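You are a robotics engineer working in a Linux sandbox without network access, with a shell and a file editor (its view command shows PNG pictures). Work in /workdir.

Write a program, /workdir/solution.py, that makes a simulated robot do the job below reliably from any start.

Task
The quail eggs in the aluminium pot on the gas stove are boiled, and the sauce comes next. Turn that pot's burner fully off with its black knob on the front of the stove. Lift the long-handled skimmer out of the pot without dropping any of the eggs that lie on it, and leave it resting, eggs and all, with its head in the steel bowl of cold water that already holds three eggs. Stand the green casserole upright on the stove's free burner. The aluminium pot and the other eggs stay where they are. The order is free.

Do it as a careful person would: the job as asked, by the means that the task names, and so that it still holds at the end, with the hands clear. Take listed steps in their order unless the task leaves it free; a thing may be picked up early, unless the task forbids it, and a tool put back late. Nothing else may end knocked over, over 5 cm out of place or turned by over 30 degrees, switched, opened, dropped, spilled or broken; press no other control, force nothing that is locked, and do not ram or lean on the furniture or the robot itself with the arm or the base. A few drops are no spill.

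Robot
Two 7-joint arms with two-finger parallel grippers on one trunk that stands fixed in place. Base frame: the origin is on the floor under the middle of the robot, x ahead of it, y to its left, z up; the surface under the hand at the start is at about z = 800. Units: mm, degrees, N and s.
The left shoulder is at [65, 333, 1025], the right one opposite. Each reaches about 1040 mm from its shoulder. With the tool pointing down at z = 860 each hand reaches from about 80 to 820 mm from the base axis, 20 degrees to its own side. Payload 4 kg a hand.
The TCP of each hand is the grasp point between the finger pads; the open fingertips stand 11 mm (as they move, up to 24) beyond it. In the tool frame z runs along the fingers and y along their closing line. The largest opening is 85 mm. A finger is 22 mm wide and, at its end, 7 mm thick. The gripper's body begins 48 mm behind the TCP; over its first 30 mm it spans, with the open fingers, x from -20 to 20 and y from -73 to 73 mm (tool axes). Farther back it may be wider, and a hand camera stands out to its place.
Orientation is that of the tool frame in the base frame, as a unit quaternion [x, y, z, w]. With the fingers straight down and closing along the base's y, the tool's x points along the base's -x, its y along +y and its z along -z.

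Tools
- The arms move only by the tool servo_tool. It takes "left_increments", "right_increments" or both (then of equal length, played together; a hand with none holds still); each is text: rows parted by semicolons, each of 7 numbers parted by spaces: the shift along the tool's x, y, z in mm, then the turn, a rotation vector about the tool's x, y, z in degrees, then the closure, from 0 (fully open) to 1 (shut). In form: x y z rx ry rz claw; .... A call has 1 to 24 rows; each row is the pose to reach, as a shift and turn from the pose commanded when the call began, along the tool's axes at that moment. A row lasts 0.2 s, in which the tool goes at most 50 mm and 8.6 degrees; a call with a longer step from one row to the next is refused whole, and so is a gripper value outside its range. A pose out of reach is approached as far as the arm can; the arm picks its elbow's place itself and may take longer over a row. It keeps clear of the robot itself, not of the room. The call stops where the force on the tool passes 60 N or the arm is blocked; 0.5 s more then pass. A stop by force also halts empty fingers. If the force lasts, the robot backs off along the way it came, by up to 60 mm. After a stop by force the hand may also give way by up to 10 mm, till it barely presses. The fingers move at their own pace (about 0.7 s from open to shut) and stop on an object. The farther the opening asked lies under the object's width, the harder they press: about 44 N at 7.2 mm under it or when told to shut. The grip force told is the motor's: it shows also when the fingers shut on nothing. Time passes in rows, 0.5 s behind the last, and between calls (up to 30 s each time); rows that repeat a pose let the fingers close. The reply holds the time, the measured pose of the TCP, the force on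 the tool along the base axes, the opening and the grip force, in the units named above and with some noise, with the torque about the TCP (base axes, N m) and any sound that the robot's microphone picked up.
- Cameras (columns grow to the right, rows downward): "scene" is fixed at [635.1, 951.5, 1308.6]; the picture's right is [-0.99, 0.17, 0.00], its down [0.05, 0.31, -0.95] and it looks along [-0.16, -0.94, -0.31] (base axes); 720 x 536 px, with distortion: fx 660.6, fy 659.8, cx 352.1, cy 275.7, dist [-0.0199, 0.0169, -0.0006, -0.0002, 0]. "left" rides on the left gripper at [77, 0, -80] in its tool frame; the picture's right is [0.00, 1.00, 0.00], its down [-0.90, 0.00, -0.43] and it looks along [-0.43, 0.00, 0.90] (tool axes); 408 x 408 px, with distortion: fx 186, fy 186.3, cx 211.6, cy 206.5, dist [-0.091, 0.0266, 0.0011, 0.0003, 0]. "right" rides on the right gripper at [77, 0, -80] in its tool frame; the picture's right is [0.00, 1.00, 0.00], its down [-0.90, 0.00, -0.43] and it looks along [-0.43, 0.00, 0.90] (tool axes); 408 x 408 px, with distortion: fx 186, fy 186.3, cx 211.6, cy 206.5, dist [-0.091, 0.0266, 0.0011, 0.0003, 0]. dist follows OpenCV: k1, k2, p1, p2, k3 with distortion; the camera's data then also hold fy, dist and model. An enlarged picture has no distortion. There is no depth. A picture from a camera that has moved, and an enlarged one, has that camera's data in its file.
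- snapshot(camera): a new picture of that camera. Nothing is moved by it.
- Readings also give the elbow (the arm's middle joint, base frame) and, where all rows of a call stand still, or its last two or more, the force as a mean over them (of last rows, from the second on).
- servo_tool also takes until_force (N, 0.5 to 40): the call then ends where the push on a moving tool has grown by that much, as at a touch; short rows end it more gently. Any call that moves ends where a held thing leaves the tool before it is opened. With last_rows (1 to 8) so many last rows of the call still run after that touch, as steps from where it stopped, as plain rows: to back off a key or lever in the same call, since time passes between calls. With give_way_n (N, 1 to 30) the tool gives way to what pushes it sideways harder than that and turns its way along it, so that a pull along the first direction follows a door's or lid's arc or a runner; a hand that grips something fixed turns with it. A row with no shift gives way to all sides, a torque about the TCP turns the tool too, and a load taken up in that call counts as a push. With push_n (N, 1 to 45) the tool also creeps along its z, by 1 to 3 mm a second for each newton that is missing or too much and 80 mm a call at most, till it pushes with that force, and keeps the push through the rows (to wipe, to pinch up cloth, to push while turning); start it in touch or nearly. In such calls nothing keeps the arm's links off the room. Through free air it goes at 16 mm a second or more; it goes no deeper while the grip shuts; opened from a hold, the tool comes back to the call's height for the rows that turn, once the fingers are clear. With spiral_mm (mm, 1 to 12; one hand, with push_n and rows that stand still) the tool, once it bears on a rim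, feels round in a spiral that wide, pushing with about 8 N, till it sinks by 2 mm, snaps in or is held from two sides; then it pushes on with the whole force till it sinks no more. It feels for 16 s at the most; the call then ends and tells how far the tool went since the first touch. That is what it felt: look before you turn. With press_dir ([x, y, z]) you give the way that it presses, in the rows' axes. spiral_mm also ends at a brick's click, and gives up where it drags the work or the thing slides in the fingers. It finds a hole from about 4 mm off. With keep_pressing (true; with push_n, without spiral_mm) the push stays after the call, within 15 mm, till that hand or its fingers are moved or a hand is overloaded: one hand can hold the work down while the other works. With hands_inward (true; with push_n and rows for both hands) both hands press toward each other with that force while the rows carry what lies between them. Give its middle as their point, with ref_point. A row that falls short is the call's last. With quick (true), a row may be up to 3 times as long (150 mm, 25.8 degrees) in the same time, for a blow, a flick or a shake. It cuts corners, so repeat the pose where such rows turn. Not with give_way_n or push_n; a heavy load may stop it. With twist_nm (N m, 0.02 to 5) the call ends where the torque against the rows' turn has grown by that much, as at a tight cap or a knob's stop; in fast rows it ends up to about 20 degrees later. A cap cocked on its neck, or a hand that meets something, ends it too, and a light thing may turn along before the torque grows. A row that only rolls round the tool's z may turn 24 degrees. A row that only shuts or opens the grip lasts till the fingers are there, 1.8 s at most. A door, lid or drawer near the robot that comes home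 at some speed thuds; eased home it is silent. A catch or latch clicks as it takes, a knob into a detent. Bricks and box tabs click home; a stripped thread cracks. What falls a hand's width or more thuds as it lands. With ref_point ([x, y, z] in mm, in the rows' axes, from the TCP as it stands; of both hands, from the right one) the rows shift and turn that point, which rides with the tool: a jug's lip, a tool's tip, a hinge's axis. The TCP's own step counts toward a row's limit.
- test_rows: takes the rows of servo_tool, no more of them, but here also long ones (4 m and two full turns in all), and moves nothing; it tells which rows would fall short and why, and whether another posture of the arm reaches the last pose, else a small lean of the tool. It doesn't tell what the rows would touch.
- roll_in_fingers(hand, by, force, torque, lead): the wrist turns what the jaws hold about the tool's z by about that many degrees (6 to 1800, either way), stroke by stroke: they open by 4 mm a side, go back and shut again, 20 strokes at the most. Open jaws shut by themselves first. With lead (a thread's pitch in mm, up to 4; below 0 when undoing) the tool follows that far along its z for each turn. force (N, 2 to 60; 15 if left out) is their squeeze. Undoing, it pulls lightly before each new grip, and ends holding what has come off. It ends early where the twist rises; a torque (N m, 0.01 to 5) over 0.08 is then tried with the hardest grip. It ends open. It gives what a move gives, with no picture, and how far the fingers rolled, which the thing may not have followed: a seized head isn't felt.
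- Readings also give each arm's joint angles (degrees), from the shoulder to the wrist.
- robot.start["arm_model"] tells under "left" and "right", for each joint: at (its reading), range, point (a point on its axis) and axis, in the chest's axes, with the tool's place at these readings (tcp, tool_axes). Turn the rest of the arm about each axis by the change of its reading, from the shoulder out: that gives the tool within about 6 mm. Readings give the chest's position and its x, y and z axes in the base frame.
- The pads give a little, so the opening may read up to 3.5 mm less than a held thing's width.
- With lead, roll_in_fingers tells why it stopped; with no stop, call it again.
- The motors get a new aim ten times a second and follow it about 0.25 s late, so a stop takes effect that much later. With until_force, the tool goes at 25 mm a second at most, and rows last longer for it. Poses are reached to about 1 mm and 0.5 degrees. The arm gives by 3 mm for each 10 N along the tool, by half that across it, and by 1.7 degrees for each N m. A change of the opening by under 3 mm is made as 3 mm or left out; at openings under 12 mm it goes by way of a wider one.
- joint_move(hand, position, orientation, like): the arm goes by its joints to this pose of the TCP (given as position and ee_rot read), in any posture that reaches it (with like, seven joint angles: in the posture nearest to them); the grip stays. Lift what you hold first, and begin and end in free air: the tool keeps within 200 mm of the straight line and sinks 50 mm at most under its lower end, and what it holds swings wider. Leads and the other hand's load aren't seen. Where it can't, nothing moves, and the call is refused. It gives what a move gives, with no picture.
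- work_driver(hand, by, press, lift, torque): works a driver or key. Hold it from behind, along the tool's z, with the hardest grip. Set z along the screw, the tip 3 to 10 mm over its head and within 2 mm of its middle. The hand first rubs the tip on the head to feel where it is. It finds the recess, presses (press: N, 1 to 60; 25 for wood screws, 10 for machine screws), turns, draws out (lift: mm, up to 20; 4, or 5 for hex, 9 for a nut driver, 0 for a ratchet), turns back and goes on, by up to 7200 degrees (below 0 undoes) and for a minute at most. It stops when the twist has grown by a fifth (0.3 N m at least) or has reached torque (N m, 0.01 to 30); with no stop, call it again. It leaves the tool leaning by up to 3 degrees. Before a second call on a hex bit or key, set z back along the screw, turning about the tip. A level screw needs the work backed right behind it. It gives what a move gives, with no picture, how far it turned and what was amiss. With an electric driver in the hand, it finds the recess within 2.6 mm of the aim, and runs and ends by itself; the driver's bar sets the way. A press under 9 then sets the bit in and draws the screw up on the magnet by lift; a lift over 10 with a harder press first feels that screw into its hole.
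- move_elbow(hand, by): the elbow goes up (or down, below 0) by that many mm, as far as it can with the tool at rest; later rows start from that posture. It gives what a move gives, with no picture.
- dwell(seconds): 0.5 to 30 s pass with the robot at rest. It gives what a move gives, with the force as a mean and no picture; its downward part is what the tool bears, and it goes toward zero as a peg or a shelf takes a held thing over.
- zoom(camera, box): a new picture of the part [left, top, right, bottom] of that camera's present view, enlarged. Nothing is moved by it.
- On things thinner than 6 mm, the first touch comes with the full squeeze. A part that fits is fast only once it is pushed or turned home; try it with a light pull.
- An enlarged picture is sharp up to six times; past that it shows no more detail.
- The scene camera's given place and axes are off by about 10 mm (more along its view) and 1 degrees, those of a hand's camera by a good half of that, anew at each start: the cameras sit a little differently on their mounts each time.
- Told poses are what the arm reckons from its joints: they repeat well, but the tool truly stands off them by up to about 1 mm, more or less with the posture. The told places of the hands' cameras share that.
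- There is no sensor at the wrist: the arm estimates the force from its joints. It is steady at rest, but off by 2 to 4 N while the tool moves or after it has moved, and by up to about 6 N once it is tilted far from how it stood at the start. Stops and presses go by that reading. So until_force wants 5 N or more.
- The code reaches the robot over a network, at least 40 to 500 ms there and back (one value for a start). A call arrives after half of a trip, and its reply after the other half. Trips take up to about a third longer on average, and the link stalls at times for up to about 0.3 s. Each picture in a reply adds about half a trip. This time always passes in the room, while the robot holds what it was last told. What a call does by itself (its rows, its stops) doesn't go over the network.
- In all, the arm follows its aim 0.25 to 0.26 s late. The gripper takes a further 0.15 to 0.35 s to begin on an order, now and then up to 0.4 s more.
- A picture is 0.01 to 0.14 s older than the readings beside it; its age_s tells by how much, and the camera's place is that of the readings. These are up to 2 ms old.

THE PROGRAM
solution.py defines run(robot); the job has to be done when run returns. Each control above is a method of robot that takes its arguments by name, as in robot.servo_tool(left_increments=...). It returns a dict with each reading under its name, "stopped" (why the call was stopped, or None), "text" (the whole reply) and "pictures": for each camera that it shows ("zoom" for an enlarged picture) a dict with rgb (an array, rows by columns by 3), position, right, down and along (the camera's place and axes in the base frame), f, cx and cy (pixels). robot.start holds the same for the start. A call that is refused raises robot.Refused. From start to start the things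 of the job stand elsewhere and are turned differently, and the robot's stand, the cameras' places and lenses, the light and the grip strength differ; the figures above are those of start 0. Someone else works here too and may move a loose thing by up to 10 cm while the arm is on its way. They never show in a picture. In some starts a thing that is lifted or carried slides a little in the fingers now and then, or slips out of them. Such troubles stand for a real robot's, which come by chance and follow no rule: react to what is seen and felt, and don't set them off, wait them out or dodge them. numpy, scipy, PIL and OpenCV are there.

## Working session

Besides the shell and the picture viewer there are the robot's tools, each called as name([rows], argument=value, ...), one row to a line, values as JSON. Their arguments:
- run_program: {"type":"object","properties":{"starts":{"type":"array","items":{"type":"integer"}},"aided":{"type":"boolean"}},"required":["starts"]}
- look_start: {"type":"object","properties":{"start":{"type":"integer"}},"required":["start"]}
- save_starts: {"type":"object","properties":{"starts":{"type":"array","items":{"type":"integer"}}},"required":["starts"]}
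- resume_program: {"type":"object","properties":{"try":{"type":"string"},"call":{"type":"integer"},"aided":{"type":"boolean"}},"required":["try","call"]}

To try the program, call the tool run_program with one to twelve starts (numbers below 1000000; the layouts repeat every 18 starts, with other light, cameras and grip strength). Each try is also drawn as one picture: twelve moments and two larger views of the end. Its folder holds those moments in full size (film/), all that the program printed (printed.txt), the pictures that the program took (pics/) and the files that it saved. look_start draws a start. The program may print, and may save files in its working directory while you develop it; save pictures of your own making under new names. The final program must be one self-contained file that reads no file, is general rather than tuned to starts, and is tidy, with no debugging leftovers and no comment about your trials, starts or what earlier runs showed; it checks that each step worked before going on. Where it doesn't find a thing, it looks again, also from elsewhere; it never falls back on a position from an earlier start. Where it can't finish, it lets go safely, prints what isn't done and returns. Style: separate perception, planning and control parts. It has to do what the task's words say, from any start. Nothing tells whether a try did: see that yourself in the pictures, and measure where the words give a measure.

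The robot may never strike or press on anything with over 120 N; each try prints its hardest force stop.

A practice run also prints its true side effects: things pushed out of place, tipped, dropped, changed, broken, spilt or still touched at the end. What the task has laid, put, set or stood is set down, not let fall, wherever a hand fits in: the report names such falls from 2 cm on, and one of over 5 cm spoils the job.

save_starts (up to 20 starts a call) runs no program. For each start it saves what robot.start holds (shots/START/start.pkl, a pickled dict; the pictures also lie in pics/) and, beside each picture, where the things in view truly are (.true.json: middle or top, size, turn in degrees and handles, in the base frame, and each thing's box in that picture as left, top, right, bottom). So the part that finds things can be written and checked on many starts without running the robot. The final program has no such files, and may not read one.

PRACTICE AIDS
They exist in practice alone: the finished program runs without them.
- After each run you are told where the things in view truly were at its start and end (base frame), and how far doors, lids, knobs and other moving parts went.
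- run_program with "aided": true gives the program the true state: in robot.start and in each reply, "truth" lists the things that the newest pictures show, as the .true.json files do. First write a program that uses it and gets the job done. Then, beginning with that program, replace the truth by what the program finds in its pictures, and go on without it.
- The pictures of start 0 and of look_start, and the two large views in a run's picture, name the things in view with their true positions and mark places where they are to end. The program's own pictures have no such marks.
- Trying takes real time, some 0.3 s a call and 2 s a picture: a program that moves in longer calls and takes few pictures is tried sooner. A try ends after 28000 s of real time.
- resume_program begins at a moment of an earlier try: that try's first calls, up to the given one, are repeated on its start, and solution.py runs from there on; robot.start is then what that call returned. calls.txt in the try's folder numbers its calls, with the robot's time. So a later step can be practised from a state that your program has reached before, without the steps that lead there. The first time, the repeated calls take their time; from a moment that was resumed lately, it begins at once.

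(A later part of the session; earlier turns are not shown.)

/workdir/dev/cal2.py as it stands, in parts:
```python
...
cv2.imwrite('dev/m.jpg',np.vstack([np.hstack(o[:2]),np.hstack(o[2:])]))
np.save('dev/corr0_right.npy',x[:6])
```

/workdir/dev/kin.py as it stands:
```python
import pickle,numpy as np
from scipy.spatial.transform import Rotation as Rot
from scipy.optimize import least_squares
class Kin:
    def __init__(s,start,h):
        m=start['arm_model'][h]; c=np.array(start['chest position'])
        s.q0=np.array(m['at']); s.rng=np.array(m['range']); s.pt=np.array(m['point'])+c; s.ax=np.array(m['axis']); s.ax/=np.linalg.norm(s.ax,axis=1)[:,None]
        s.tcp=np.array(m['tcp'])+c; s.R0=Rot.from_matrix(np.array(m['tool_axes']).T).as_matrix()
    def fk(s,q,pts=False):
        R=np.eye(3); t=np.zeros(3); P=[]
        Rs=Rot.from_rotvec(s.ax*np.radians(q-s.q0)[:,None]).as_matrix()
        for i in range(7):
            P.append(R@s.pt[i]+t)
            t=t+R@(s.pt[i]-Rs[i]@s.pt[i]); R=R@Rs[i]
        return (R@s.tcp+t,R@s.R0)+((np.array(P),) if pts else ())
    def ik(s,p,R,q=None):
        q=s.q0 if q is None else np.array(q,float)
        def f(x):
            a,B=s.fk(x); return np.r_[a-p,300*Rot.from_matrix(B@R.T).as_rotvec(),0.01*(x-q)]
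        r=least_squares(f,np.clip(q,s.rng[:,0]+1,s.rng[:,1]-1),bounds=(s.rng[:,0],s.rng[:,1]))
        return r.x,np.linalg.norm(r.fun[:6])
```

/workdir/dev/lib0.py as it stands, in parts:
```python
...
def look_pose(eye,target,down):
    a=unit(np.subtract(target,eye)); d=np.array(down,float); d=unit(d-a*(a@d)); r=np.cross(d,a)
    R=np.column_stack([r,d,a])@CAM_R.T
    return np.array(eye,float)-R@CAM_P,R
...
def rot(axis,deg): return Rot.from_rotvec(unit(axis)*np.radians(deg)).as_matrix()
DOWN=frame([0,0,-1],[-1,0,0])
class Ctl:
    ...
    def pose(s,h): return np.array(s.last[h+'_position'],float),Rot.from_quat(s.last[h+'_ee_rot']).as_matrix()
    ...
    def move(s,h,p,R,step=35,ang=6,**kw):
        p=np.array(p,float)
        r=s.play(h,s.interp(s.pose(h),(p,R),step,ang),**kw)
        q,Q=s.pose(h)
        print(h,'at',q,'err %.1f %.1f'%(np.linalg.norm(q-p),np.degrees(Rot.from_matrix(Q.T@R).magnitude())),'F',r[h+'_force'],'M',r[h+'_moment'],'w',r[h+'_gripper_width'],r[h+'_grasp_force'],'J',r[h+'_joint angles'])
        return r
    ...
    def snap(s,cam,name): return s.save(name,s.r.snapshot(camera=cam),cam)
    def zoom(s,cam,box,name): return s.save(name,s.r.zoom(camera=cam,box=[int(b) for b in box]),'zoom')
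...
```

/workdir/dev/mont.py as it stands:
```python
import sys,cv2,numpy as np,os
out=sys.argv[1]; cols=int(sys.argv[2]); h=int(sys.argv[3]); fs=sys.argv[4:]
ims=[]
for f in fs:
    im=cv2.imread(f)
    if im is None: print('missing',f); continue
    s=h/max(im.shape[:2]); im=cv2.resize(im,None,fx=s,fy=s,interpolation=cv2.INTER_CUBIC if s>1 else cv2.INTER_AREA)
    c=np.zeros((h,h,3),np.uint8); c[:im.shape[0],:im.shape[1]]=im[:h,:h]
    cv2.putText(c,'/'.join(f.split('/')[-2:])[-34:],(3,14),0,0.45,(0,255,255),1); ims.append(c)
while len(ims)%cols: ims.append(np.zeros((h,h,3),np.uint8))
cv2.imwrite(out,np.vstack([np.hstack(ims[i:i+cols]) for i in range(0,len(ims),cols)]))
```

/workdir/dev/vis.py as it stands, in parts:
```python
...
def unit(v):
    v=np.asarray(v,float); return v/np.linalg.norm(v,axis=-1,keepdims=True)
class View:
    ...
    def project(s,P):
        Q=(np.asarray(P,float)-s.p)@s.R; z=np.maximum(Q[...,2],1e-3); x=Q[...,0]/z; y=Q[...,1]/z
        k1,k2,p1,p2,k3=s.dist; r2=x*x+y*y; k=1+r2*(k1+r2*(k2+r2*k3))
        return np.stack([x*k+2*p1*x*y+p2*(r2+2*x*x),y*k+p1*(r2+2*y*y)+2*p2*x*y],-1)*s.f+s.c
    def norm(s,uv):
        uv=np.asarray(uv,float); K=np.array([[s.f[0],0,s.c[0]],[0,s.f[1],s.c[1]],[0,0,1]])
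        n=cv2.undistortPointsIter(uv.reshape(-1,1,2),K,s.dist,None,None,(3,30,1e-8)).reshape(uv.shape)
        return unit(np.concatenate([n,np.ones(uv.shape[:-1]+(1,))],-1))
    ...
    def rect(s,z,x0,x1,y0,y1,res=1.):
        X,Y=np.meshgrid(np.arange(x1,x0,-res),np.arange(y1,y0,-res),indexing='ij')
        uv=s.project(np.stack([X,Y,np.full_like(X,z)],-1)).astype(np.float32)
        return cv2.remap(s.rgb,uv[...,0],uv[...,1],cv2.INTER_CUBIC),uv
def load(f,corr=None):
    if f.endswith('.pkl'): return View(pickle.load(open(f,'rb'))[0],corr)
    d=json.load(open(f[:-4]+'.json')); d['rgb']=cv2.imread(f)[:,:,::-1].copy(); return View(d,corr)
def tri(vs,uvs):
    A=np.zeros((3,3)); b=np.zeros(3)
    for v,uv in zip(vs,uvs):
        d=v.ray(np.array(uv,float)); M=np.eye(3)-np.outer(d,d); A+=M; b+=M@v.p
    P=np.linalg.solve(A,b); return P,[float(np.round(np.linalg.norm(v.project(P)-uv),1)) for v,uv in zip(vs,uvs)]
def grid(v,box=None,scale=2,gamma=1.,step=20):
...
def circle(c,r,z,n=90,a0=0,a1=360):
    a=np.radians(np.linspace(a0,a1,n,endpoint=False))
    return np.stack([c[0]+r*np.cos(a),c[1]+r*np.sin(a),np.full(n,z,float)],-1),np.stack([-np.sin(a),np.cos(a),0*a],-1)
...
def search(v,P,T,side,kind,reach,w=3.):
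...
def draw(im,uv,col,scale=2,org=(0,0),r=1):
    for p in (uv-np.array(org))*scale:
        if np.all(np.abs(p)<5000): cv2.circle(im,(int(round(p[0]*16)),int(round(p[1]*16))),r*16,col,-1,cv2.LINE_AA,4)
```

View /workdir/dev/m.jpg

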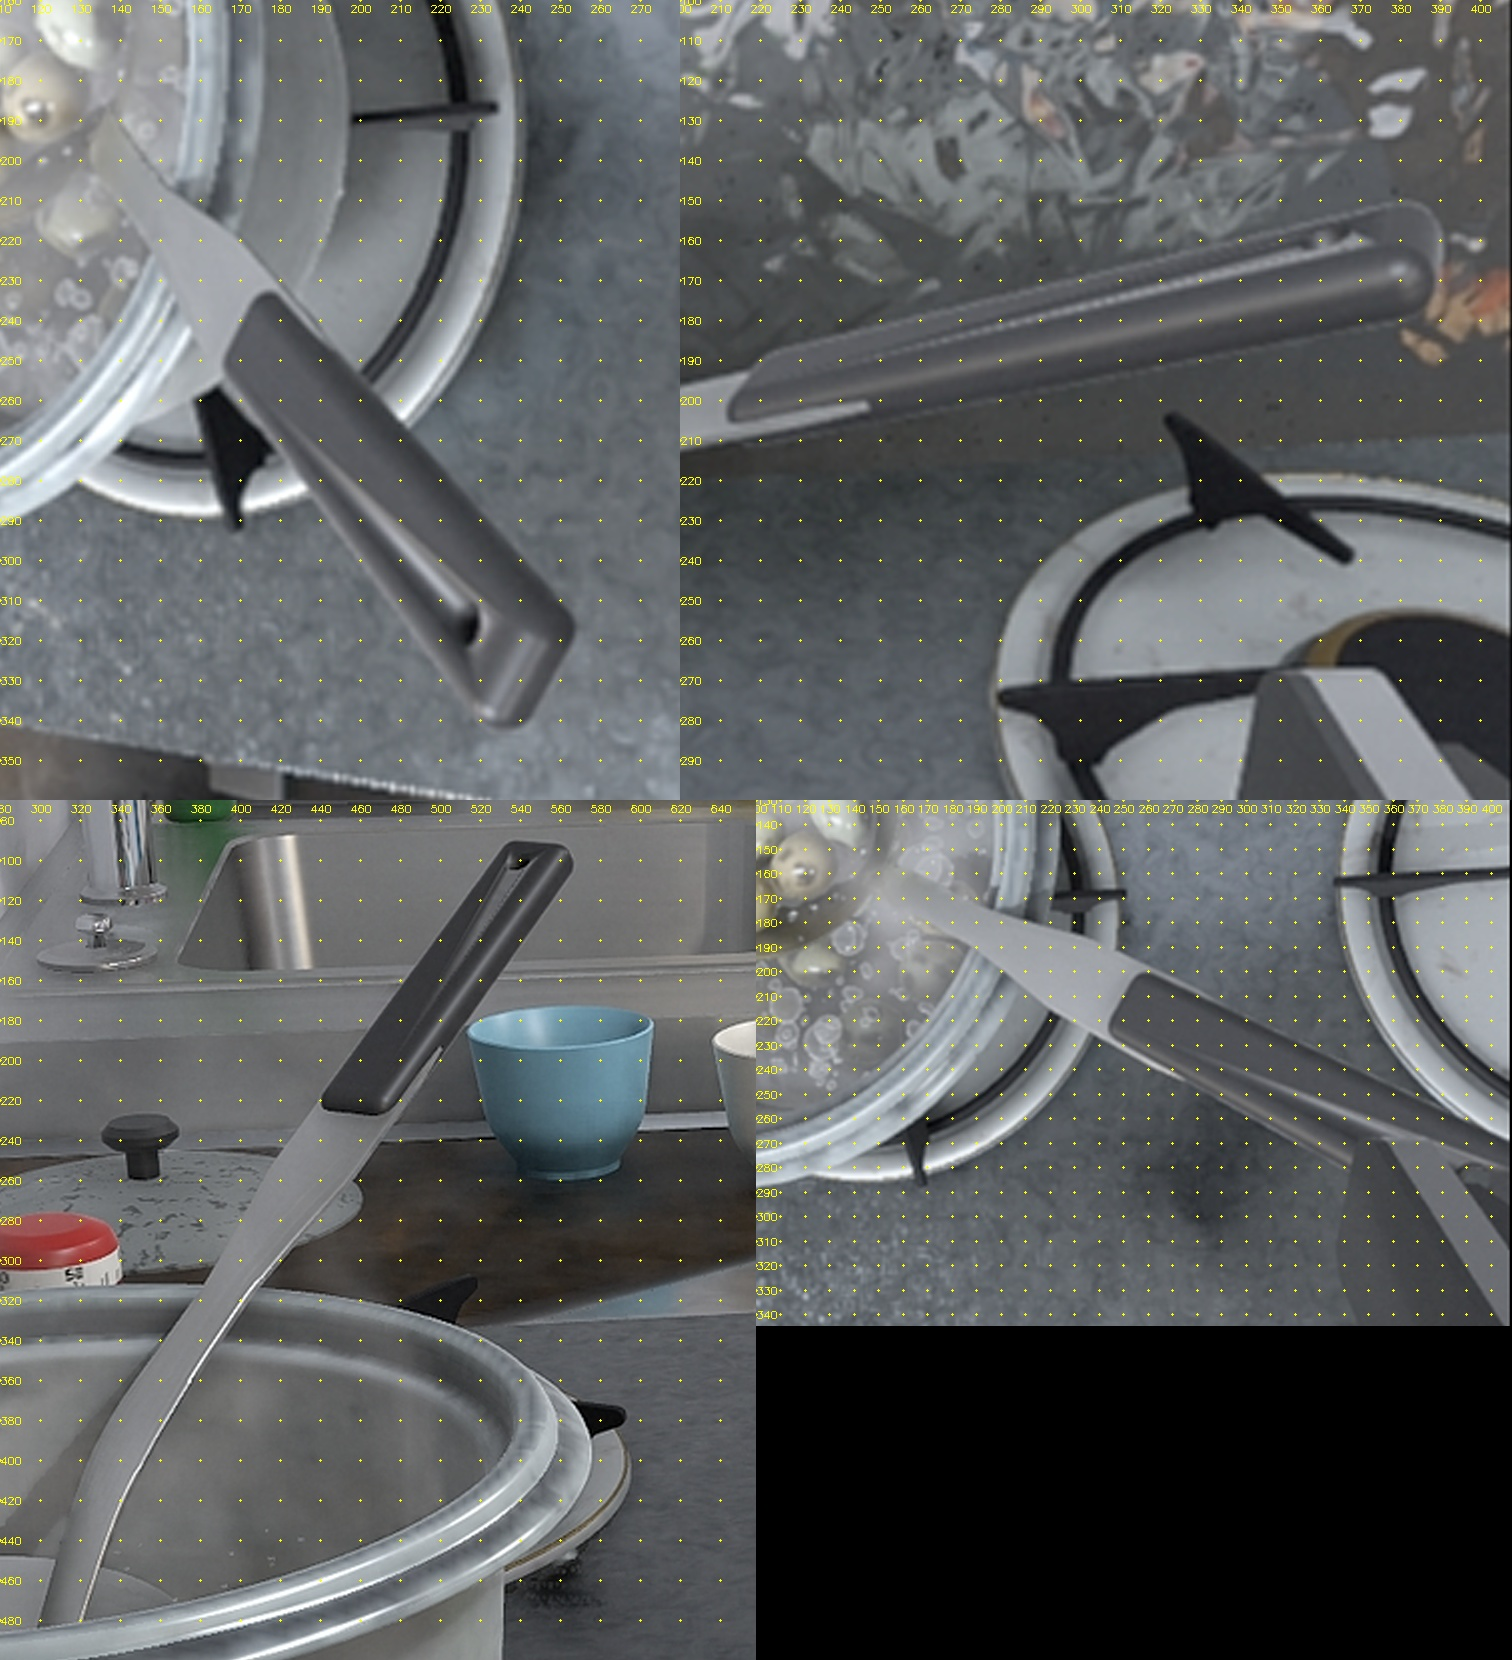

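```bash
cd /workdir; python3 - <<'E'
import sys; sys.path.insert(0,'dev')
from vis import *
c=np.load('dev/corr0_right.npy')
az,bz,dz,cz=[load(f'runs/004_start0/{n}.pkl',c) for n in('az','bz','dz','cz')]
A=tri([az,bz,dz],[(165,250),(243,224),(212,203)]);print(A)
B=tri([az,bz,dz],[(177,232),(255,201),(223,189)]);print(B)
C=tri([az,dz],[(234,339),(386,174)]);print(C)
D=tri([az,dz],[(253,316),(386,154)]);print(D)
f=(A[0]+B[0])/2; e=(C[0]+D[0])/2; print(f,e,np.linalg.norm(e-f),np.degrees(np.arctan2(*(e-f)[1::-1])),np.degrees(np.arcsin(unit(e-f)[2])),np.linalg.norm(A[0]-B[0]),np.linalg.norm(C[0]-D[0]))
# plane slices through the handle's vertical plane
u=np.array([np.cos(np.radians(-121)),np.sin(np.radians(-121)),0]); w=np.array([-u[1],u[0],0]); o=np.array([735,113,0.])
for P in (A,B,C,D): print('s,w,z',(P[0]-o)@u,(P[0]-o)@w,P[0][2])
ims=[]
for v in (dz,load('runs/004_start0/d.pkl',c)):
  for off in (-12,):
    S,Z=np.meshgrid(np.arange(-200,200,.25),np.arange(1150,940,-.25))
    uv=v.project(o+S[...,None]*u+Z[...,None]*[0,0,1]+off*w).astype(np.float32)
    im=cv2.remap(v.rgb[:,:,::-1],uv[...,0],uv[...,1],cv2.INTER_CUBIC); im=(255*(im/255.)**.7).astype(np.uint8)
    for s in range(-200,200,20):
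        cv2.putText(im,str(s),((s+200)*4-10,12),0,.4,(0,255,255))
        for z in range(1140,940,-20): cv2.circle(im,((s+200)*4,(1150-z)*4),1,(0,255,255),-1)
    for z in range(1140,940,-20): cv2.putText(im,str(z),(0,(1150-z)*4),0,.4,(0,255,255))
    ims.append(im)
S,W=np.meshgrid(np.arange(-200,200,.25),np.arange(-80,80,.25))
uv=bz.project(o+S[...,None]*u+W[...,None]*w+[0,0,985]).astype(np.float32)
im=cv2.remap(bz.rgb[:,:,::-1],uv[...,0],uv[...,1],cv2.INTER_CUBIC)
for s in range(-200,200,20):
    for z in range(-80,80,20): cv2.circle(im,((s+200)*4,(z+80)*4),1,(0,255,255),-1)
cv2.imwrite('dev/m.jpg',np.vstack([ims[0],im]))
E
```

```text
(array([ 691.2,   55.3, 1073.6]), [2.3, 1.4, 2.0])
(array([ 706.6,   45.4, 1073.7]), [1.1, 2.3, 1.3])
(array([ 639.6,  -28.6, 1120. ]), [3.8, 4.5])
(array([ 655.8,  -39.4, 1121.7]), [1.1, 1.1])
[ 698.9   50.4 1073.7] [ 647.7  -34.  1120.8] 109.36533105232053 -121.2502489383736 25.545236357012183 18.333025443653195 19.61043273076293
s,w,z 72.00241666179306 -7.83407179313476 1073.6473145785567
s,w,z 72.55641686210296 10.490488945871602 1073.7054473417693
s,w,z 170.49495215151944 -8.860401069100181 1119.988050830025
s,w,z 171.41066810023347 10.654867510479434 1121.6865291065778
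```

View /workdir/dev/m.jpg

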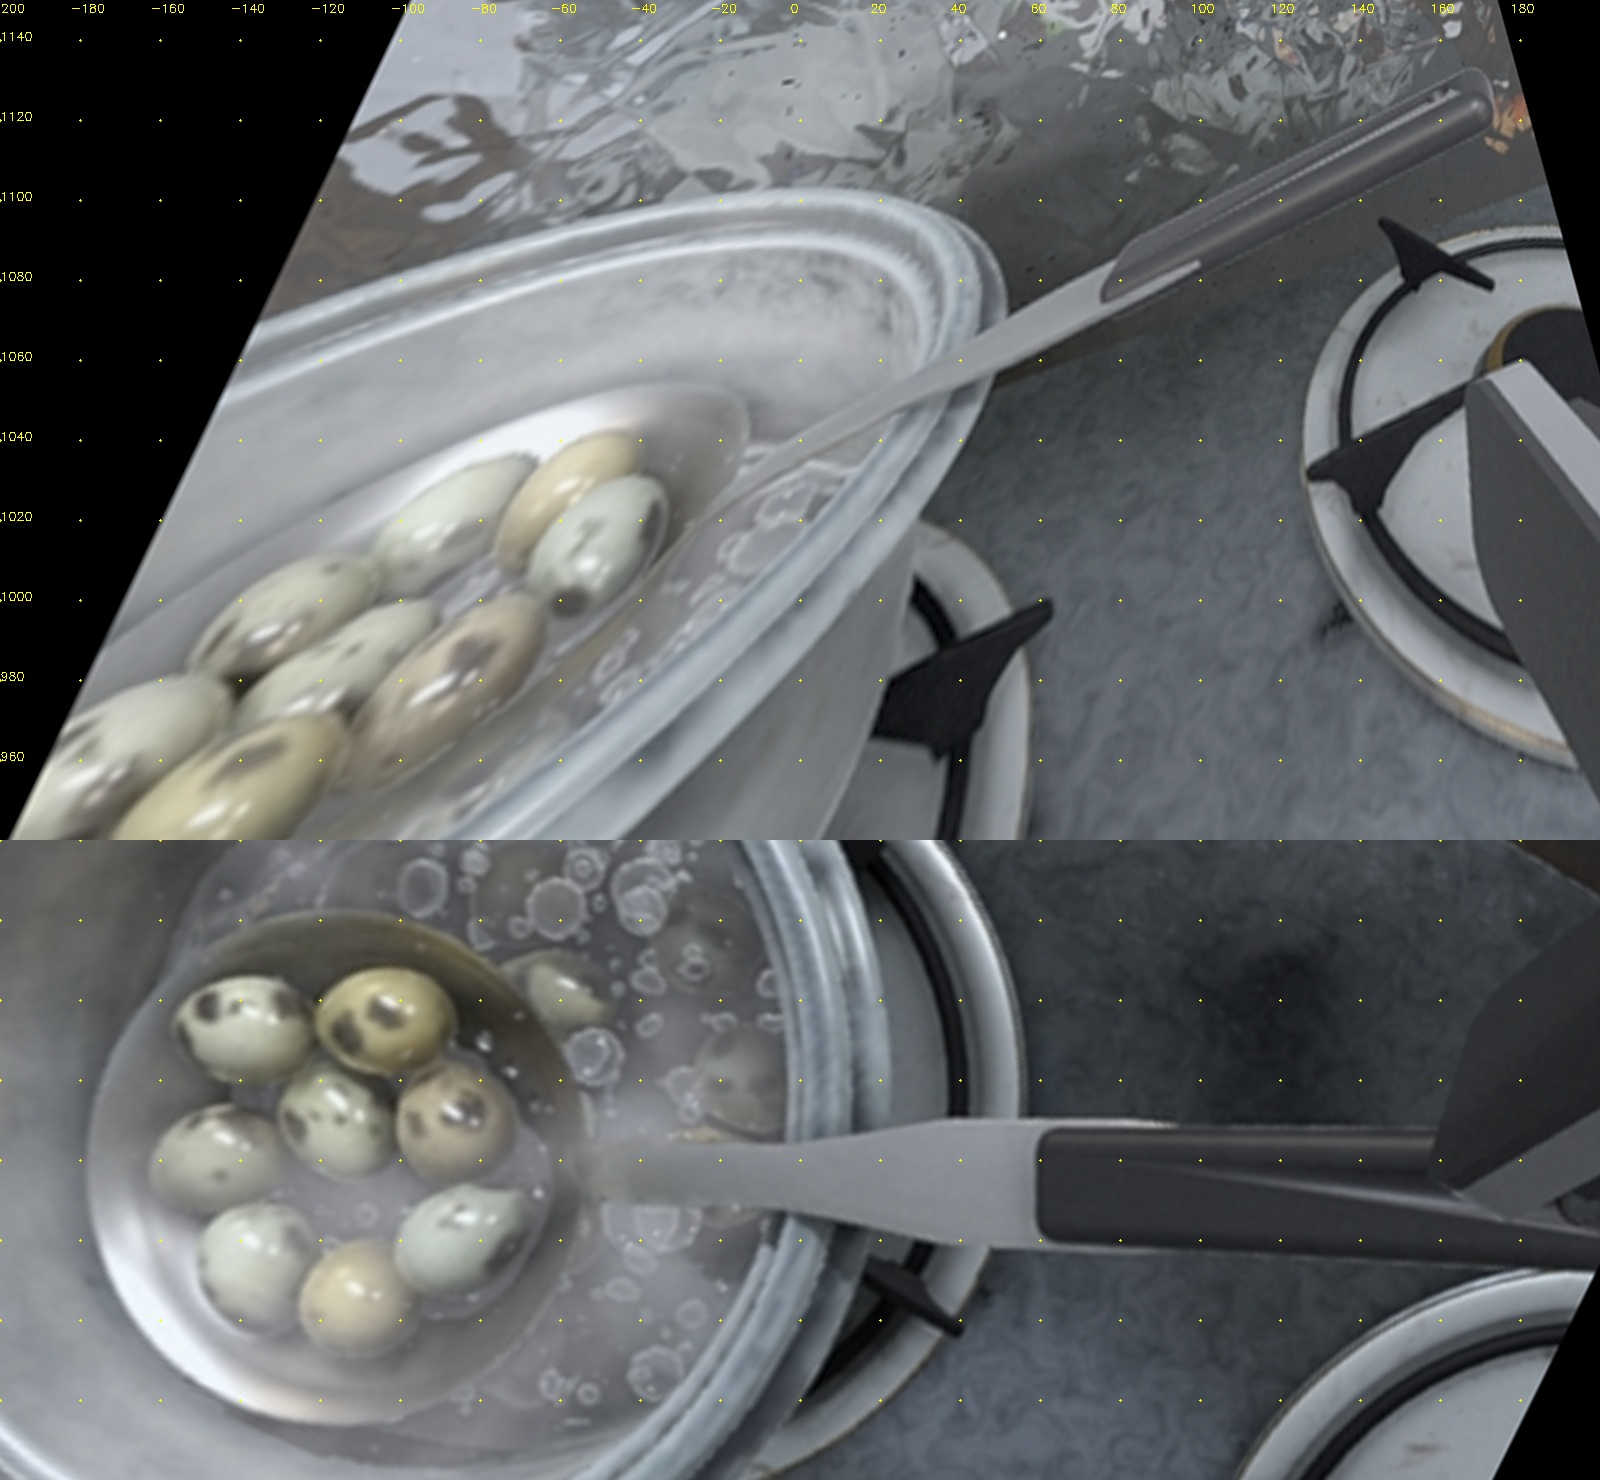

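```bash
cd /workdir; cat > dev/e3.py <<'E'
def run(robot):
    c=Ctl(robot)
    c.move('left',[300,520,1150],DOWN@rot([0,0,1],-40))
    c.move('right',*look_pose([352,-67,1180],[380,-67,900],[1,0,0]))
    c.snap('right','c1')
    c.move('right',*look_pose([330,-250,1100],[352,-67,900],[0.7,0.7,0]))
    c.snap('right','c2')
    c.move('right',*look_pose([420,-20,1150],[412,269,850],[0.3,1,0]))
    c.move('right',*look_pose([440,170,1130],[470,260,850],[0.3,1,0]))
    c.snap('right','b1')
    c.move('right',*look_pose([525,150,1080],[535,200,851],[-0.3,1,0]))
    c.snap('right','k1'); c.zoom('right',[171,166,251,246],'k1z')
    c.move('right',*look_pose([470,60,1060],[535,200,851],[0,0,1]))
    c.snap('right','k2'); c.zoom('right',[171,166,251,246],'k2z')
    c.move('right',*look_pose([480,-80,1150],[539,-168,851],[0,1,0]))
    c.snap('right','k3'); c.zoom('right',[171,166,251,246],'k3z')
    p,R=c.pose('right')
    c.move('right',p+[-80,-80,60],R)
    c.move('right',*look_pose([600,-100,1200],[352,-67,900],[0,1,0]))
    c.snap('right','c3')
    c.move('right',*look_pose([450,-100,1200],[500,-67,900],[0,1,0]))
    c.snap('right','c4')
    c.move('left',*look_pose([430,330,1050],[352,-67,900],[0,0,1]))
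    c.snap('left','c5');c.zoom('left',[141,136,281,276],'c5z')
E
python3 - <<'E'
import sys; sys.path.insert(0,'dev')
from kin import *; from lib0 import *
import re
np.set_printoptions(precision=1,suppress=True)
st=pickle.load(open('shots/0/start.pkl','rb'))
K={h:Kin(st,h) for h in('left','right')}; q={h:K[h].q0 for h in K}
for h,a in re.findall(r"c.move\('(\w+)',\*(look_pose\(.*\))\)",open('dev/e3.py').read()):
    p,R=eval(a); q[h],err=K[h].ik(p,R,q[h]); print(h,p,R[:,2],q[h],round(err,1))
E
```

```text
right [ 397.3  -67.  1078.6] [-0.3  0.  -0.9] [ 29.   28.7  -2.8  65.8  -9.1 102.4 147.7] 0.0
right [ 366.  -164.7 1038.7] [-0.3  0.4 -0.9] [-45.2  46.1 -92.9  98.3  17.1  76.3 175. ] 0.0
right [ 431.9   76.4 1096.2] [-0.2  0.3 -0.9] [  5.7  56.1 -95.7  59.6  45.5  94.5 175. ] 0.0
right [ 460.1  233.8 1041.4] [-0.  -0.1 -1. ] [  45.    68.  -104.3   28.1   94.7  115.5  175. ] 66.0
right [519.  205.1 983.8] [ 0.2 -0.2 -1. ] [ 32.6  69.5 -92.   66.   92.  105.5 175. ] 148.0
right [508.2 142.3 996. ] [ 0.1  0.2 -1. ] [  22.1   69.8 -102.9   52.6   83.5  101.5  167.1] 0.0
right [ 501.5  -75.6 1041.1] [ 0.1 -0.7 -0.7] [ 21.5  52.5 -67.4  76.9  66.1 117.  175. ] 85.3
right [ 535.   -56.3 1121.3] [-0.6 -0.4 -0.7] [   0.9   65.9 -102.    60.4   41.1  117.   175. ] 216.4
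right [ 466.6  -53.9 1100.4] [ 0.2 -0.3 -0.9] [ 10.6  50.9 -93.6  76.4  66.3 117.  175. ] 63.9
left [ 408.6  221.1 1046.2] [-0.1 -0.7 -0.7] [153.3 -97.3  14.7 109.7  57.9 117.  175. ] 44.8
```

```bash
cd /workdir; cat > dev/e3.py <<'E'
def run(robot):
    c=Ctl(robot)
    c.move('left',[250,560,1120],DOWN@rot([0,0,1],-60))
    c.move('right',*look_pose([352,-67,1180],[380,-67,900],[1,0,0]))
    c.snap('right','c1')
    p,R=c.pose('right'); c.move('right',p+[0,-50,30],DOWN@rot([0,0,1],90))
    c.move('right',*look_pose([450,-100,1200],[380,-67,900],[0,-1,0]))
    c.snap('right','c4')
    c.move('right',*look_pose([420,-300,1100],[352,-67,900],[0,-0.3,-1]))
    c.snap('right','c2');c.zoom('right',[111,106,311,306],'c2z')
    c.move('right',*look_pose([420,-20,1200],[412,269,850],[0,0,-1]))
    c.snap('right','b0');c.zoom('right',[141,136,281,276],'b0z')
    c.move('right',*look_pose([440,220,1150],[420,265,850],[-0.5,-1,0]))
    c.snap('right','b1');c.zoom('right',[111,106,311,306],'b1z')
    c.move('right',*look_pose([535,180,1100],[535,200,851],[-0.5,-1,0]))
    c.snap('right','k1'); c.zoom('right',[171,166,251,246],'k1z')
    c.move('right',*look_pose([515,60,1060],[535,200,851],[0,0,-1]))
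    c.snap('right','k2'); c.zoom('right',[171,166,251,246],'k2z')
    c.move('right',*look_pose([440,100,1150],[535,200,851],[0,0,-1]))
    c.snap('right','k4'); c.zoom('right',[171,166,251,246],'k4z')
    c.move('right',*look_pose([520,-180,1200],[539,-168,851],[-1,-1,0]))
    c.snap('right','k3'); c.zoom('right',[171,166,251,246],'k3z')
    c.move('right',*look_pose([580,-150,1250],[400,-67,900],[0,-1,0]))
    c.snap('right','c3')
E
cat > dev/chk.py <<'E'
import sys; sys.path.insert(0,'dev')
from kin import *; from lib0 import *
import re
np.set_printoptions(precision=1,suppress=True)
st=pickle.load(open('shots/0/start.pkl','rb'))
K={h:Kin(st,h) for h in('left','right')}; q={h:K[h].q0.copy() for h in K}; q['right'][6]=60
for h,a in re.findall(r"c.move\('(\w+)',\*(look_pose\(.*\))\)",open(sys.argv[1]).read()):
    p,R=eval(a); q[h],err=K[h].ik(p,R,q[h]); print(h,p,R[:,2],q[h],round(err,1))
E
python3 dev/chk.py dev/e3.py; cat dev/lib0.py dev/e3.py > solution.py
```

```text
right [ 397.3  -67.  1078.6] [-0.3  0.  -0.9] [ 18.6  30.4 -22.1  65.3  -1.5 101.7 140.5] 0.0
right [ 425.3 -123.5 1094.3] [-0.2  0.5 -0.8] [  3.2  17.1  -3.5  87.1 -32.   85.7  85. ] 0.0
right [ 400.5 -244.  1006.1] [-0.2  0.9 -0.2] [-33.6  42.6 -10.7 102.8 -45.4  94.8 145.4] 0.0
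right [ 418.9   20.1 1096.5] [-0.   0.9 -0.4] [ -7.7  19.9 -23.7 110.6 -70.5  60.1 121.7] 0.0
right [ 417.1  204.7 1042.4] [ 0.1  0.5 -0.8] [ 57.6  26.9  12.2  81.2 -27.5  46.   28. ] 0.0
right [519.3 157.3 992.4] [ 0.2  0.5 -0.9] [ 47.4  34.   11.4  77.4 -28.2  45.4  39.3] 0.0
right [519.3  89.8 953.1] [ 0.1  0.9 -0.5] [-16.9  58.1 -65.1 103.2 -11.8   9.2  77.5] 0.0
right [ 448.5  109.  1039.7] [ 0.5  0.6 -0.6] [  0.6  30.3 -69.5 113.  -84.6 -33.   94.9] 0.0
right [ 501.1 -201.1 1092.6] [ 0.4  0.3 -0.9] [ -47.1   53.6 -116.4   99.8 -120.4  -77.7  158.4] 0.0
right [ 529.5 -162.5 1151.9] [-0.4  0.6 -0.7] [ -16.3   81.7 -150.1   65.5 -117.3 -117.   175. ] 58.0
```

```bash
cd /workdir; python3 - <<'E'
L=open('dev/e3.py').read().split('\n')
k3=[l for l in L if '520,-180,1200' in l or "'k3'" in l]; c3=[l for l in L if '580,-150,1250' in l or "'c3'" in l]
L=[l for l in L if l not in k3+c3]
i=[i for i,l in enumerate(L) if "'c4'" in l][0]
L[i+1:i+1]=k3
open('dev/e3.py','w').write('\n'.join(L).replace('[520,-180,1200]','[515,-168,1150]'))
E
python3 dev/chk.py dev/e3.py; cat dev/lib0.py dev/e3.py > solution.py
```

```text
right [ 397.3  -67.  1078.6] [-0.3  0.  -0.9] [ 18.6  30.4 -22.1  65.3  -1.5 101.7 140.5] 0.0
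right [ 425.3 -123.5 1094.3] [-0.2  0.5 -0.8] [  3.2  17.1  -3.5  87.1 -32.   85.7  85. ] 0.0
right [ 498.8 -192.8 1043. ] [ 0.4  0.3 -0.9] [  7.5   5.4   0.2 109.1 -22.2  42.6  52. ] 0.0
right [ 400.5 -244.  1006.1] [-0.2  0.9 -0.2] [-44.4  45.8 -27.7 102.3 -39.6  87.4 137.4] 0.0
right [ 418.9   20.1 1096.5] [-0.   0.9 -0.4] [-19.7  23.2 -40.4 110.3 -65.7  53.5 118.6] 0.0
right [ 417.1  204.7 1042.4] [ 0.1  0.5 -0.8] [ 50.3  26.9   0.6  80.9 -19.4  44.3  22.2] 0.0
right [519.3 157.3 992.4] [ 0.2  0.5 -0.9] [ 41.   34.    0.4  77.1 -19.   43.5  33.1] 0.0
right [519.3  89.8 953.1] [ 0.1  0.9 -0.5] [-17.4  59.2 -66.6 103.2  -1.7   9.   68.1] 0.0
right [ 448.5  109.  1039.7] [ 0.5  0.6 -0.6] [  0.1  31.1 -70.9 113.  -84.3 -34.2  95. ] 0.0
```

run_program(starts=[0])

```text
start 0: the program ran to its end; ended at 31 s after 27 calls; force stops 0; side effects: none; picture: runs/005_start0/film.png
truly, at the start (base frame, mm): left burner knob middle [539.0, 200.0, 851.0], turned to 100.0 degrees (shut 0.0, open 160.0); skimmer middle [735.0, 113.0, 1042.0], turned -121.0 degrees; steel bowl middle [412.0, 269.0, 843.0], turned -97.0 degrees; green casserole middle [352.0, -67.0, 865.0], turned -110.0 degrees; right burner top [765.0, -168.0, 928.0], turned -90.0 degrees; right burner knob middle [539.0, -168.0, 851.0], turned to 0.0 degrees (shut 0.0, open 160.0); lid middle [510.0, -400.0, 931.0], turned -100.0 degrees; single cream carton middle [510.0, -400.0, 866.0], turned -100.0 degrees
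truly, at the end (base frame, mm): left burner knob middle [539.0, 200.0, 851.0], turned to 100.0 degrees (shut 0.0, open 160.0); skimmer middle [735.0, 113.0, 1042.0], turned -121.0 degrees; steel bowl middle [412.0, 269.0, 843.0], turned -97.0 degrees; green casserole middle [352.0, -67.0, 865.0], turned -110.0 degrees; right burner top [765.0, -168.0, 928.0], turned -90.0 degrees; quail egg middle [758.0, 222.0, 981.0], turned 59.0 degrees; aluminium pot middle [765.0, 200.0, 984.0], turned -90.0 degrees; quail egg middle [772.0, 196.0, 975.0], turned 122.0 degrees; right burner knob middle [539.0, -168.0, 851.0], turned to 0.0 degrees (shut 0.0, open 160.0); gas stove middle [736.0, 10.0, 855.0], turned -90.0 degrees; pan support middle [765.0, 187.0, 910.0], turned -90.0 degrees; quail egg middle [795.0, 177.0, 979.0], turned -162.0 degrees; quail egg middle [777.0, 247.0, 985.0], turned 59.0 degrees; quail egg middle [787.0, 220.0, 975.0], turned -60.0 degrees; quail egg middle [821.0, 192.0, 979.0], turned 115.0 degrees; quail egg middle [810.0, 240.0, 980.0], turned 39.0 degrees
truly, parts that move: left burner knob turns from 0 (shut) to 160 (open) degrees: 100 at the start, 100 to 100 on the way, 100 at the end; right burner knob turns from 0 (shut) to 160 (open) degrees: 0 at the start, 0 to 0 on the way, 0 at the end
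left at [ 248.9  560.4 1120.2] err 1.2 0.2 F [0.3, 0.5, -0.4] M [-0.22, 0.06, -0.15] w 85.3 0.1 J [41.1, -19.1, 69.0, 96.4, 17.8, 90.8, 146.8]
right at [ 397.7  -66.6 1078.2] err 0.7 0.3 F [1.1, 0.2, -1.1] M [0.01, 0.08, 0.13] w 85.3 0.0 J [29.5, 28.8, -1.7, 65.8, -9.7, 102.6, 147.9]
right at [ 397.5 -116.9 1108.4] err 0.4 0.2 F [-0.9, -0.1, 1.9] M [0.09, -0.15, 0.03] w 85.3 0.1 J [43.5, 11.5, 14.6, 82.2, -2.8, 86.5, 61.1]
right at [ 425.1 -123.6 1094.4] err 0.3 0.3 F [-1.2, 1.6, -0.4] M [-0.31, -0.17, 0.16] w 85.3 0.1 J [18.6, 17.1, 17.8, 87.7, -37.3, 89.4, 90.3]
right at [ 498.9 -193.  1043.2] err 0.3 0.3 F [-0.8, 0.8, -0.4] M [-0.07, -0.27, -0.01] w 85.3 0.1 J [27.2, 5.1, 21.6, 109.4, -25.0, 43.8, 54.6]
right at [ 401.  -244.2 1006.8] err 0.9 0.6 F [0.8, 3.3, -0.3] M [0.07, 0.17, 0.22] w 85.3 0.1 J [-24.0, 41.7, 4.1, 103.3, -49.4, 101.2, 151.8]
right at [ 419.2   20.4 1094.3] err 2.2 0.4 F [0.4, 2.8, -1.3] M [0.0, -0.17, 0.16] w 85.3 0.0 J [5.4, 18.4, -6.8, 111.0, -73.8, 65.6, 123.4]
right at [ 415.9  204.2 1042.4] err 1.3 0.4 F [-0.8, 0.5, -0.4] M [0.05, -0.3, 0.05] w 85.3 0.2 J [67.2, 27.9, 27.5, 81.9, -37.7, 49.2, 35.4]
right at [519.5 158.4 992.4] err 1.1 0.7 F [-2.5, 2.0, 0.3] M [-0.12, -0.44, -0.16] w 85.3 0.1 J [55.8, 35.4, 26.8, 77.5, -40.9, 49.8, 47.4]
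right at [518.5  89.7 953.7] err 1.0 0.6 F [0.4, 2.7, -0.4] M [-0.13, -0.14, 0.11] w 85.3 0.1 J [-7.5, 46.3, -44.1, 103.9, -70.9, 21.9, 128.1]
right at [ 449.   108.8 1039.4] err 0.6 0.2 F [-0.2, 2.4, -1.6] M [-0.08, -0.38, -0.2] w 85.3 0.0 J [54.1, 14.0, 5.6, 114.6, -149.0, -1.4, 146.7]
```

```bash
cd /workdir; python3 dev/mont.py dev/m.jpg 3 560 runs/005_start0/{c1,c4,c2z,b0z,b1z,k1z,k2z,k3z,k4z}.png
```

```text
(no output)
```

View /workdir/dev/m.jpg

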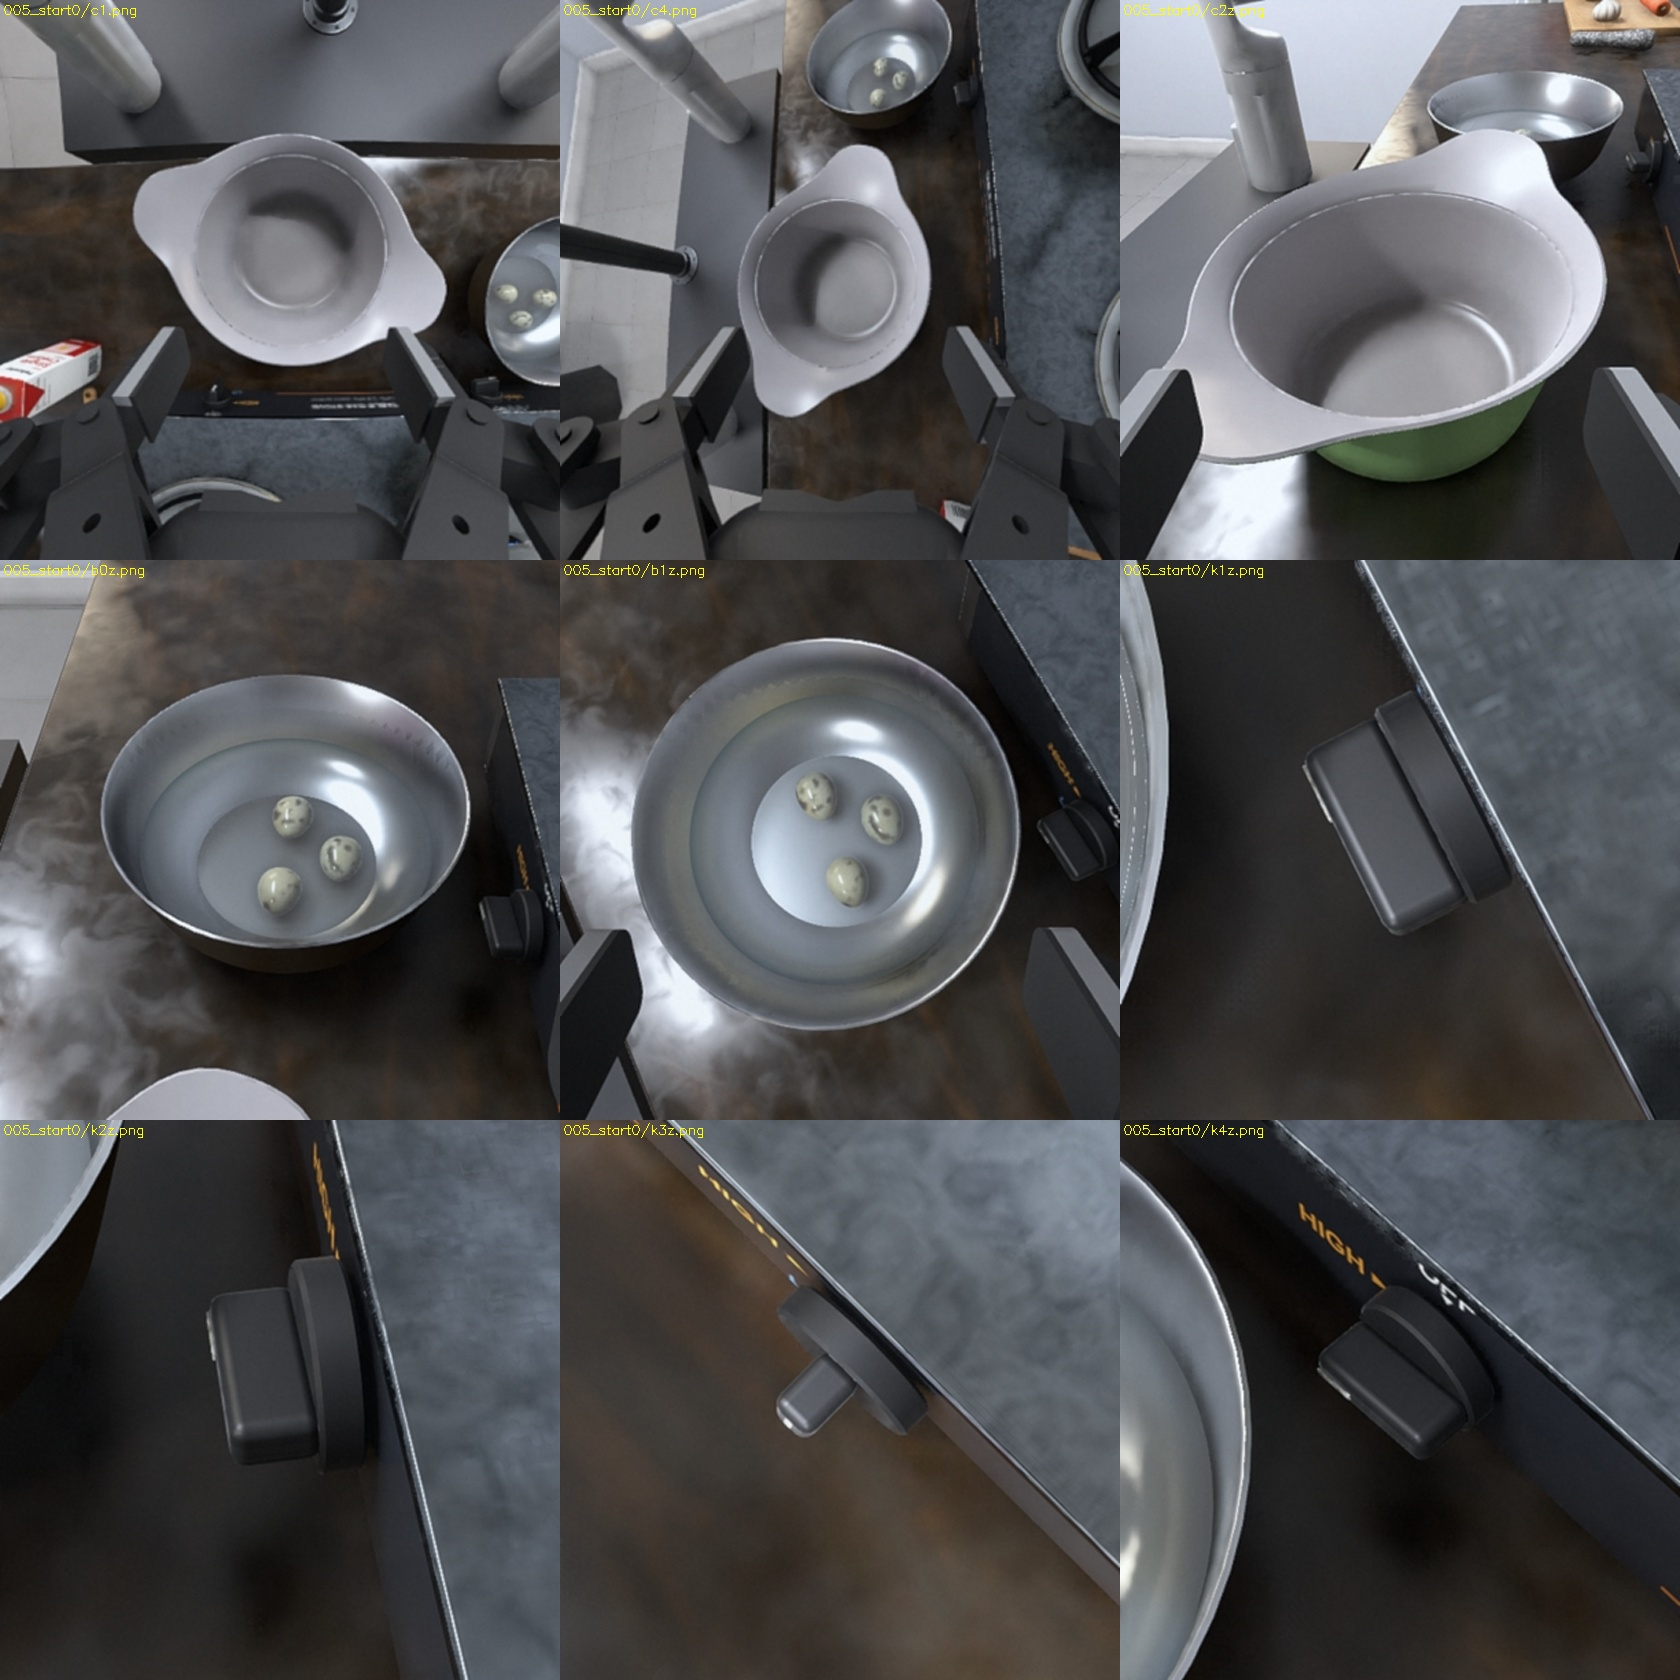

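```bash
cd /workdir; cat > dev/geo.py <<'E'
import sys; sys.path.insert(0,'dev')
from vis import *
c=np.load('dev/corr0_right.npy')
L=lambda n: load(f'runs/005_start0/{n}.pkl',c)
def rg(v,z,x0,x1,y0,y1,res,step=10):
    im=v.rect(z,x0,x1,y0,y1,res)[0][:,:,::-1]; im=(255*(im/255.)**.6).astype(np.uint8)
    for x in range(x0,x1,step):
        cv2.putText(im,str(x),(0,int((x1-x)/res)),0,.4,(0,255,255))
        for y in range(y0,y1,step): cv2.circle(im,(int((y1-y)/res),int((x1-x)/res)),1,(0,255,255),-1)
    for y in range(y0,y1,step): cv2.putText(im,str(y),(int((y1-y)/res)-10,12),0,.4,(0,255,255))
    return im
o=[rg(L('k1z'),853,500,580,160,240,.16),rg(L('k3z'),871,500,580,-210,-130,.16),rg(L('k1z'),890,500,580,160,240,.16)]
o2=[rg(L('k4z'),890,500,580,160,240,.16),rg(L('k2z'),890,500,580,160,240,.16),rg(L('k2z'),853,500,580,160,240,.16)]
cv2.imwrite('dev/m.jpg',np.vstack([np.hstack(o),np.hstack(o2)]))
# bowl
vs=[L(n) for n in('b0z','b1z','b0','b1','c4')]
x=np.array([412,269,104,885,0,0,0,0.])
def bm(x,n=120):
    a=np.linspace(0,2*np.pi,n,endpoint=False); r=x[2]+x[4]*np.cos(2*a)+x[5]*np.sin(2*a)
    return np.stack([x[0]+r*np.cos(a),x[1]+r*np.sin(a),x[3]+x[6]*np.cos(a)+x[7]*np.sin(a)],-1),np.stack([-np.sin(a),np.cos(a),0*a],-1)
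for reach in (6,4,3,2):
    P,T=bm(x); obs=[search(v,P,T,np.cross(T,[0,0,1]),'down',reach,1) for v in vs]
    s=least_squares(lambda y:np.concatenate([((v.project(bm(y)[0])-q)*n).sum(1)[ok] for v,(q,n,ok) in zip(vs,obs)]),x,loss='cauchy',f_scale=.7); x=s.x
print('bowl',x,np.median(abs(s.fun)))
# casserole
vs=[L(n) for n in('c1','c4','c2z','c2')]+[load('runs/004_start0/pics/000_right.png',c),load('runs/002_start0/cas_a.pkl',c)]
from scipy.interpolate import CubicSpline
kn=np.array([0,4,8,12,16,20,25,30,40,50,70,90.])
def cm(x,n=180):
    a=np.linspace(0,360,n,endpoint=False); b=np.abs((a+90)%180-90)
    r=CubicSpline(kn,x[3:15],bc_type='clamped')(b); z=CubicSpline([0,15,30,55,90],x[15:20],bc_type='clamped')(b)
    t=np.radians(a+x[2]); P=np.stack([x[0]+r*np.cos(t),x[1]+r*np.sin(t),z],-1)
    return P,unit(np.roll(P,-1,0)-np.roll(P,1,0))
x=np.r_[352,-67,-110,158,157,155,150,142,134,126,121,117,115,115,115,930,928,925,922,920.]
for reach in (10,8,6,4,3,2,2):
    P,T=cm(x); obs=[search(v,P,T,np.cross(T,[0,0,1]),'down',reach,1) for v in vs]
    s=least_squares(lambda y:np.concatenate([((v.project(cm(y)[0])-q)*n).sum(1)[ok] for v,(q,n,ok) in zip(vs,obs)]),x,loss='cauchy',f_scale=max(.7,reach/4)); x=s.x
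print('cas',x,np.median(abs(s.fun)))
y=np.array([100,905.])
for reach in (10,6,4,3,2):
    P,T=circle(x[:2],*y); obs=[search(v,P,T,np.cross(T,[0,0,1]),'ridge',reach,1) for v in vs]
    s=least_squares(lambda y:np.concatenate([((v.project(circle(x[:2],*y)[0])-q)*n).sum(1)[ok] for v,(q,n,ok) in zip(vs,obs)]),y,loss='cauchy',f_scale=max(.7,reach/4)); y=s.x
print('ledge',y,np.median(abs(s.fun)))
o=[]
for v in vs[0],vs[2]:
    im=grid(v,step=0); draw(im,v.project(cm(x)[0]),(0,0,255)); draw(im,v.project(circle(x[:2],*y)[0]),(255,0,0)); o.append(im)
cv2.imwrite('dev/m2.jpg',np.hstack(o))
E
python3 dev/geo.py
```

```text
bowl [415.5 269.7 105.6 884.2  -0.3   1.2  -2.6  -0. ] 0.2370162671206505
cas [ 353.3  -65.4 -110.1  159.1  158.8  156.8  151.7  143.8  136.1  128.3  125.1  122.4  120.8  119.3  119.4  929.3  923.6  914.9  912.   911.4] 0.2143638911776002
ledge [101.  892.8] 0.4133393199048694
```

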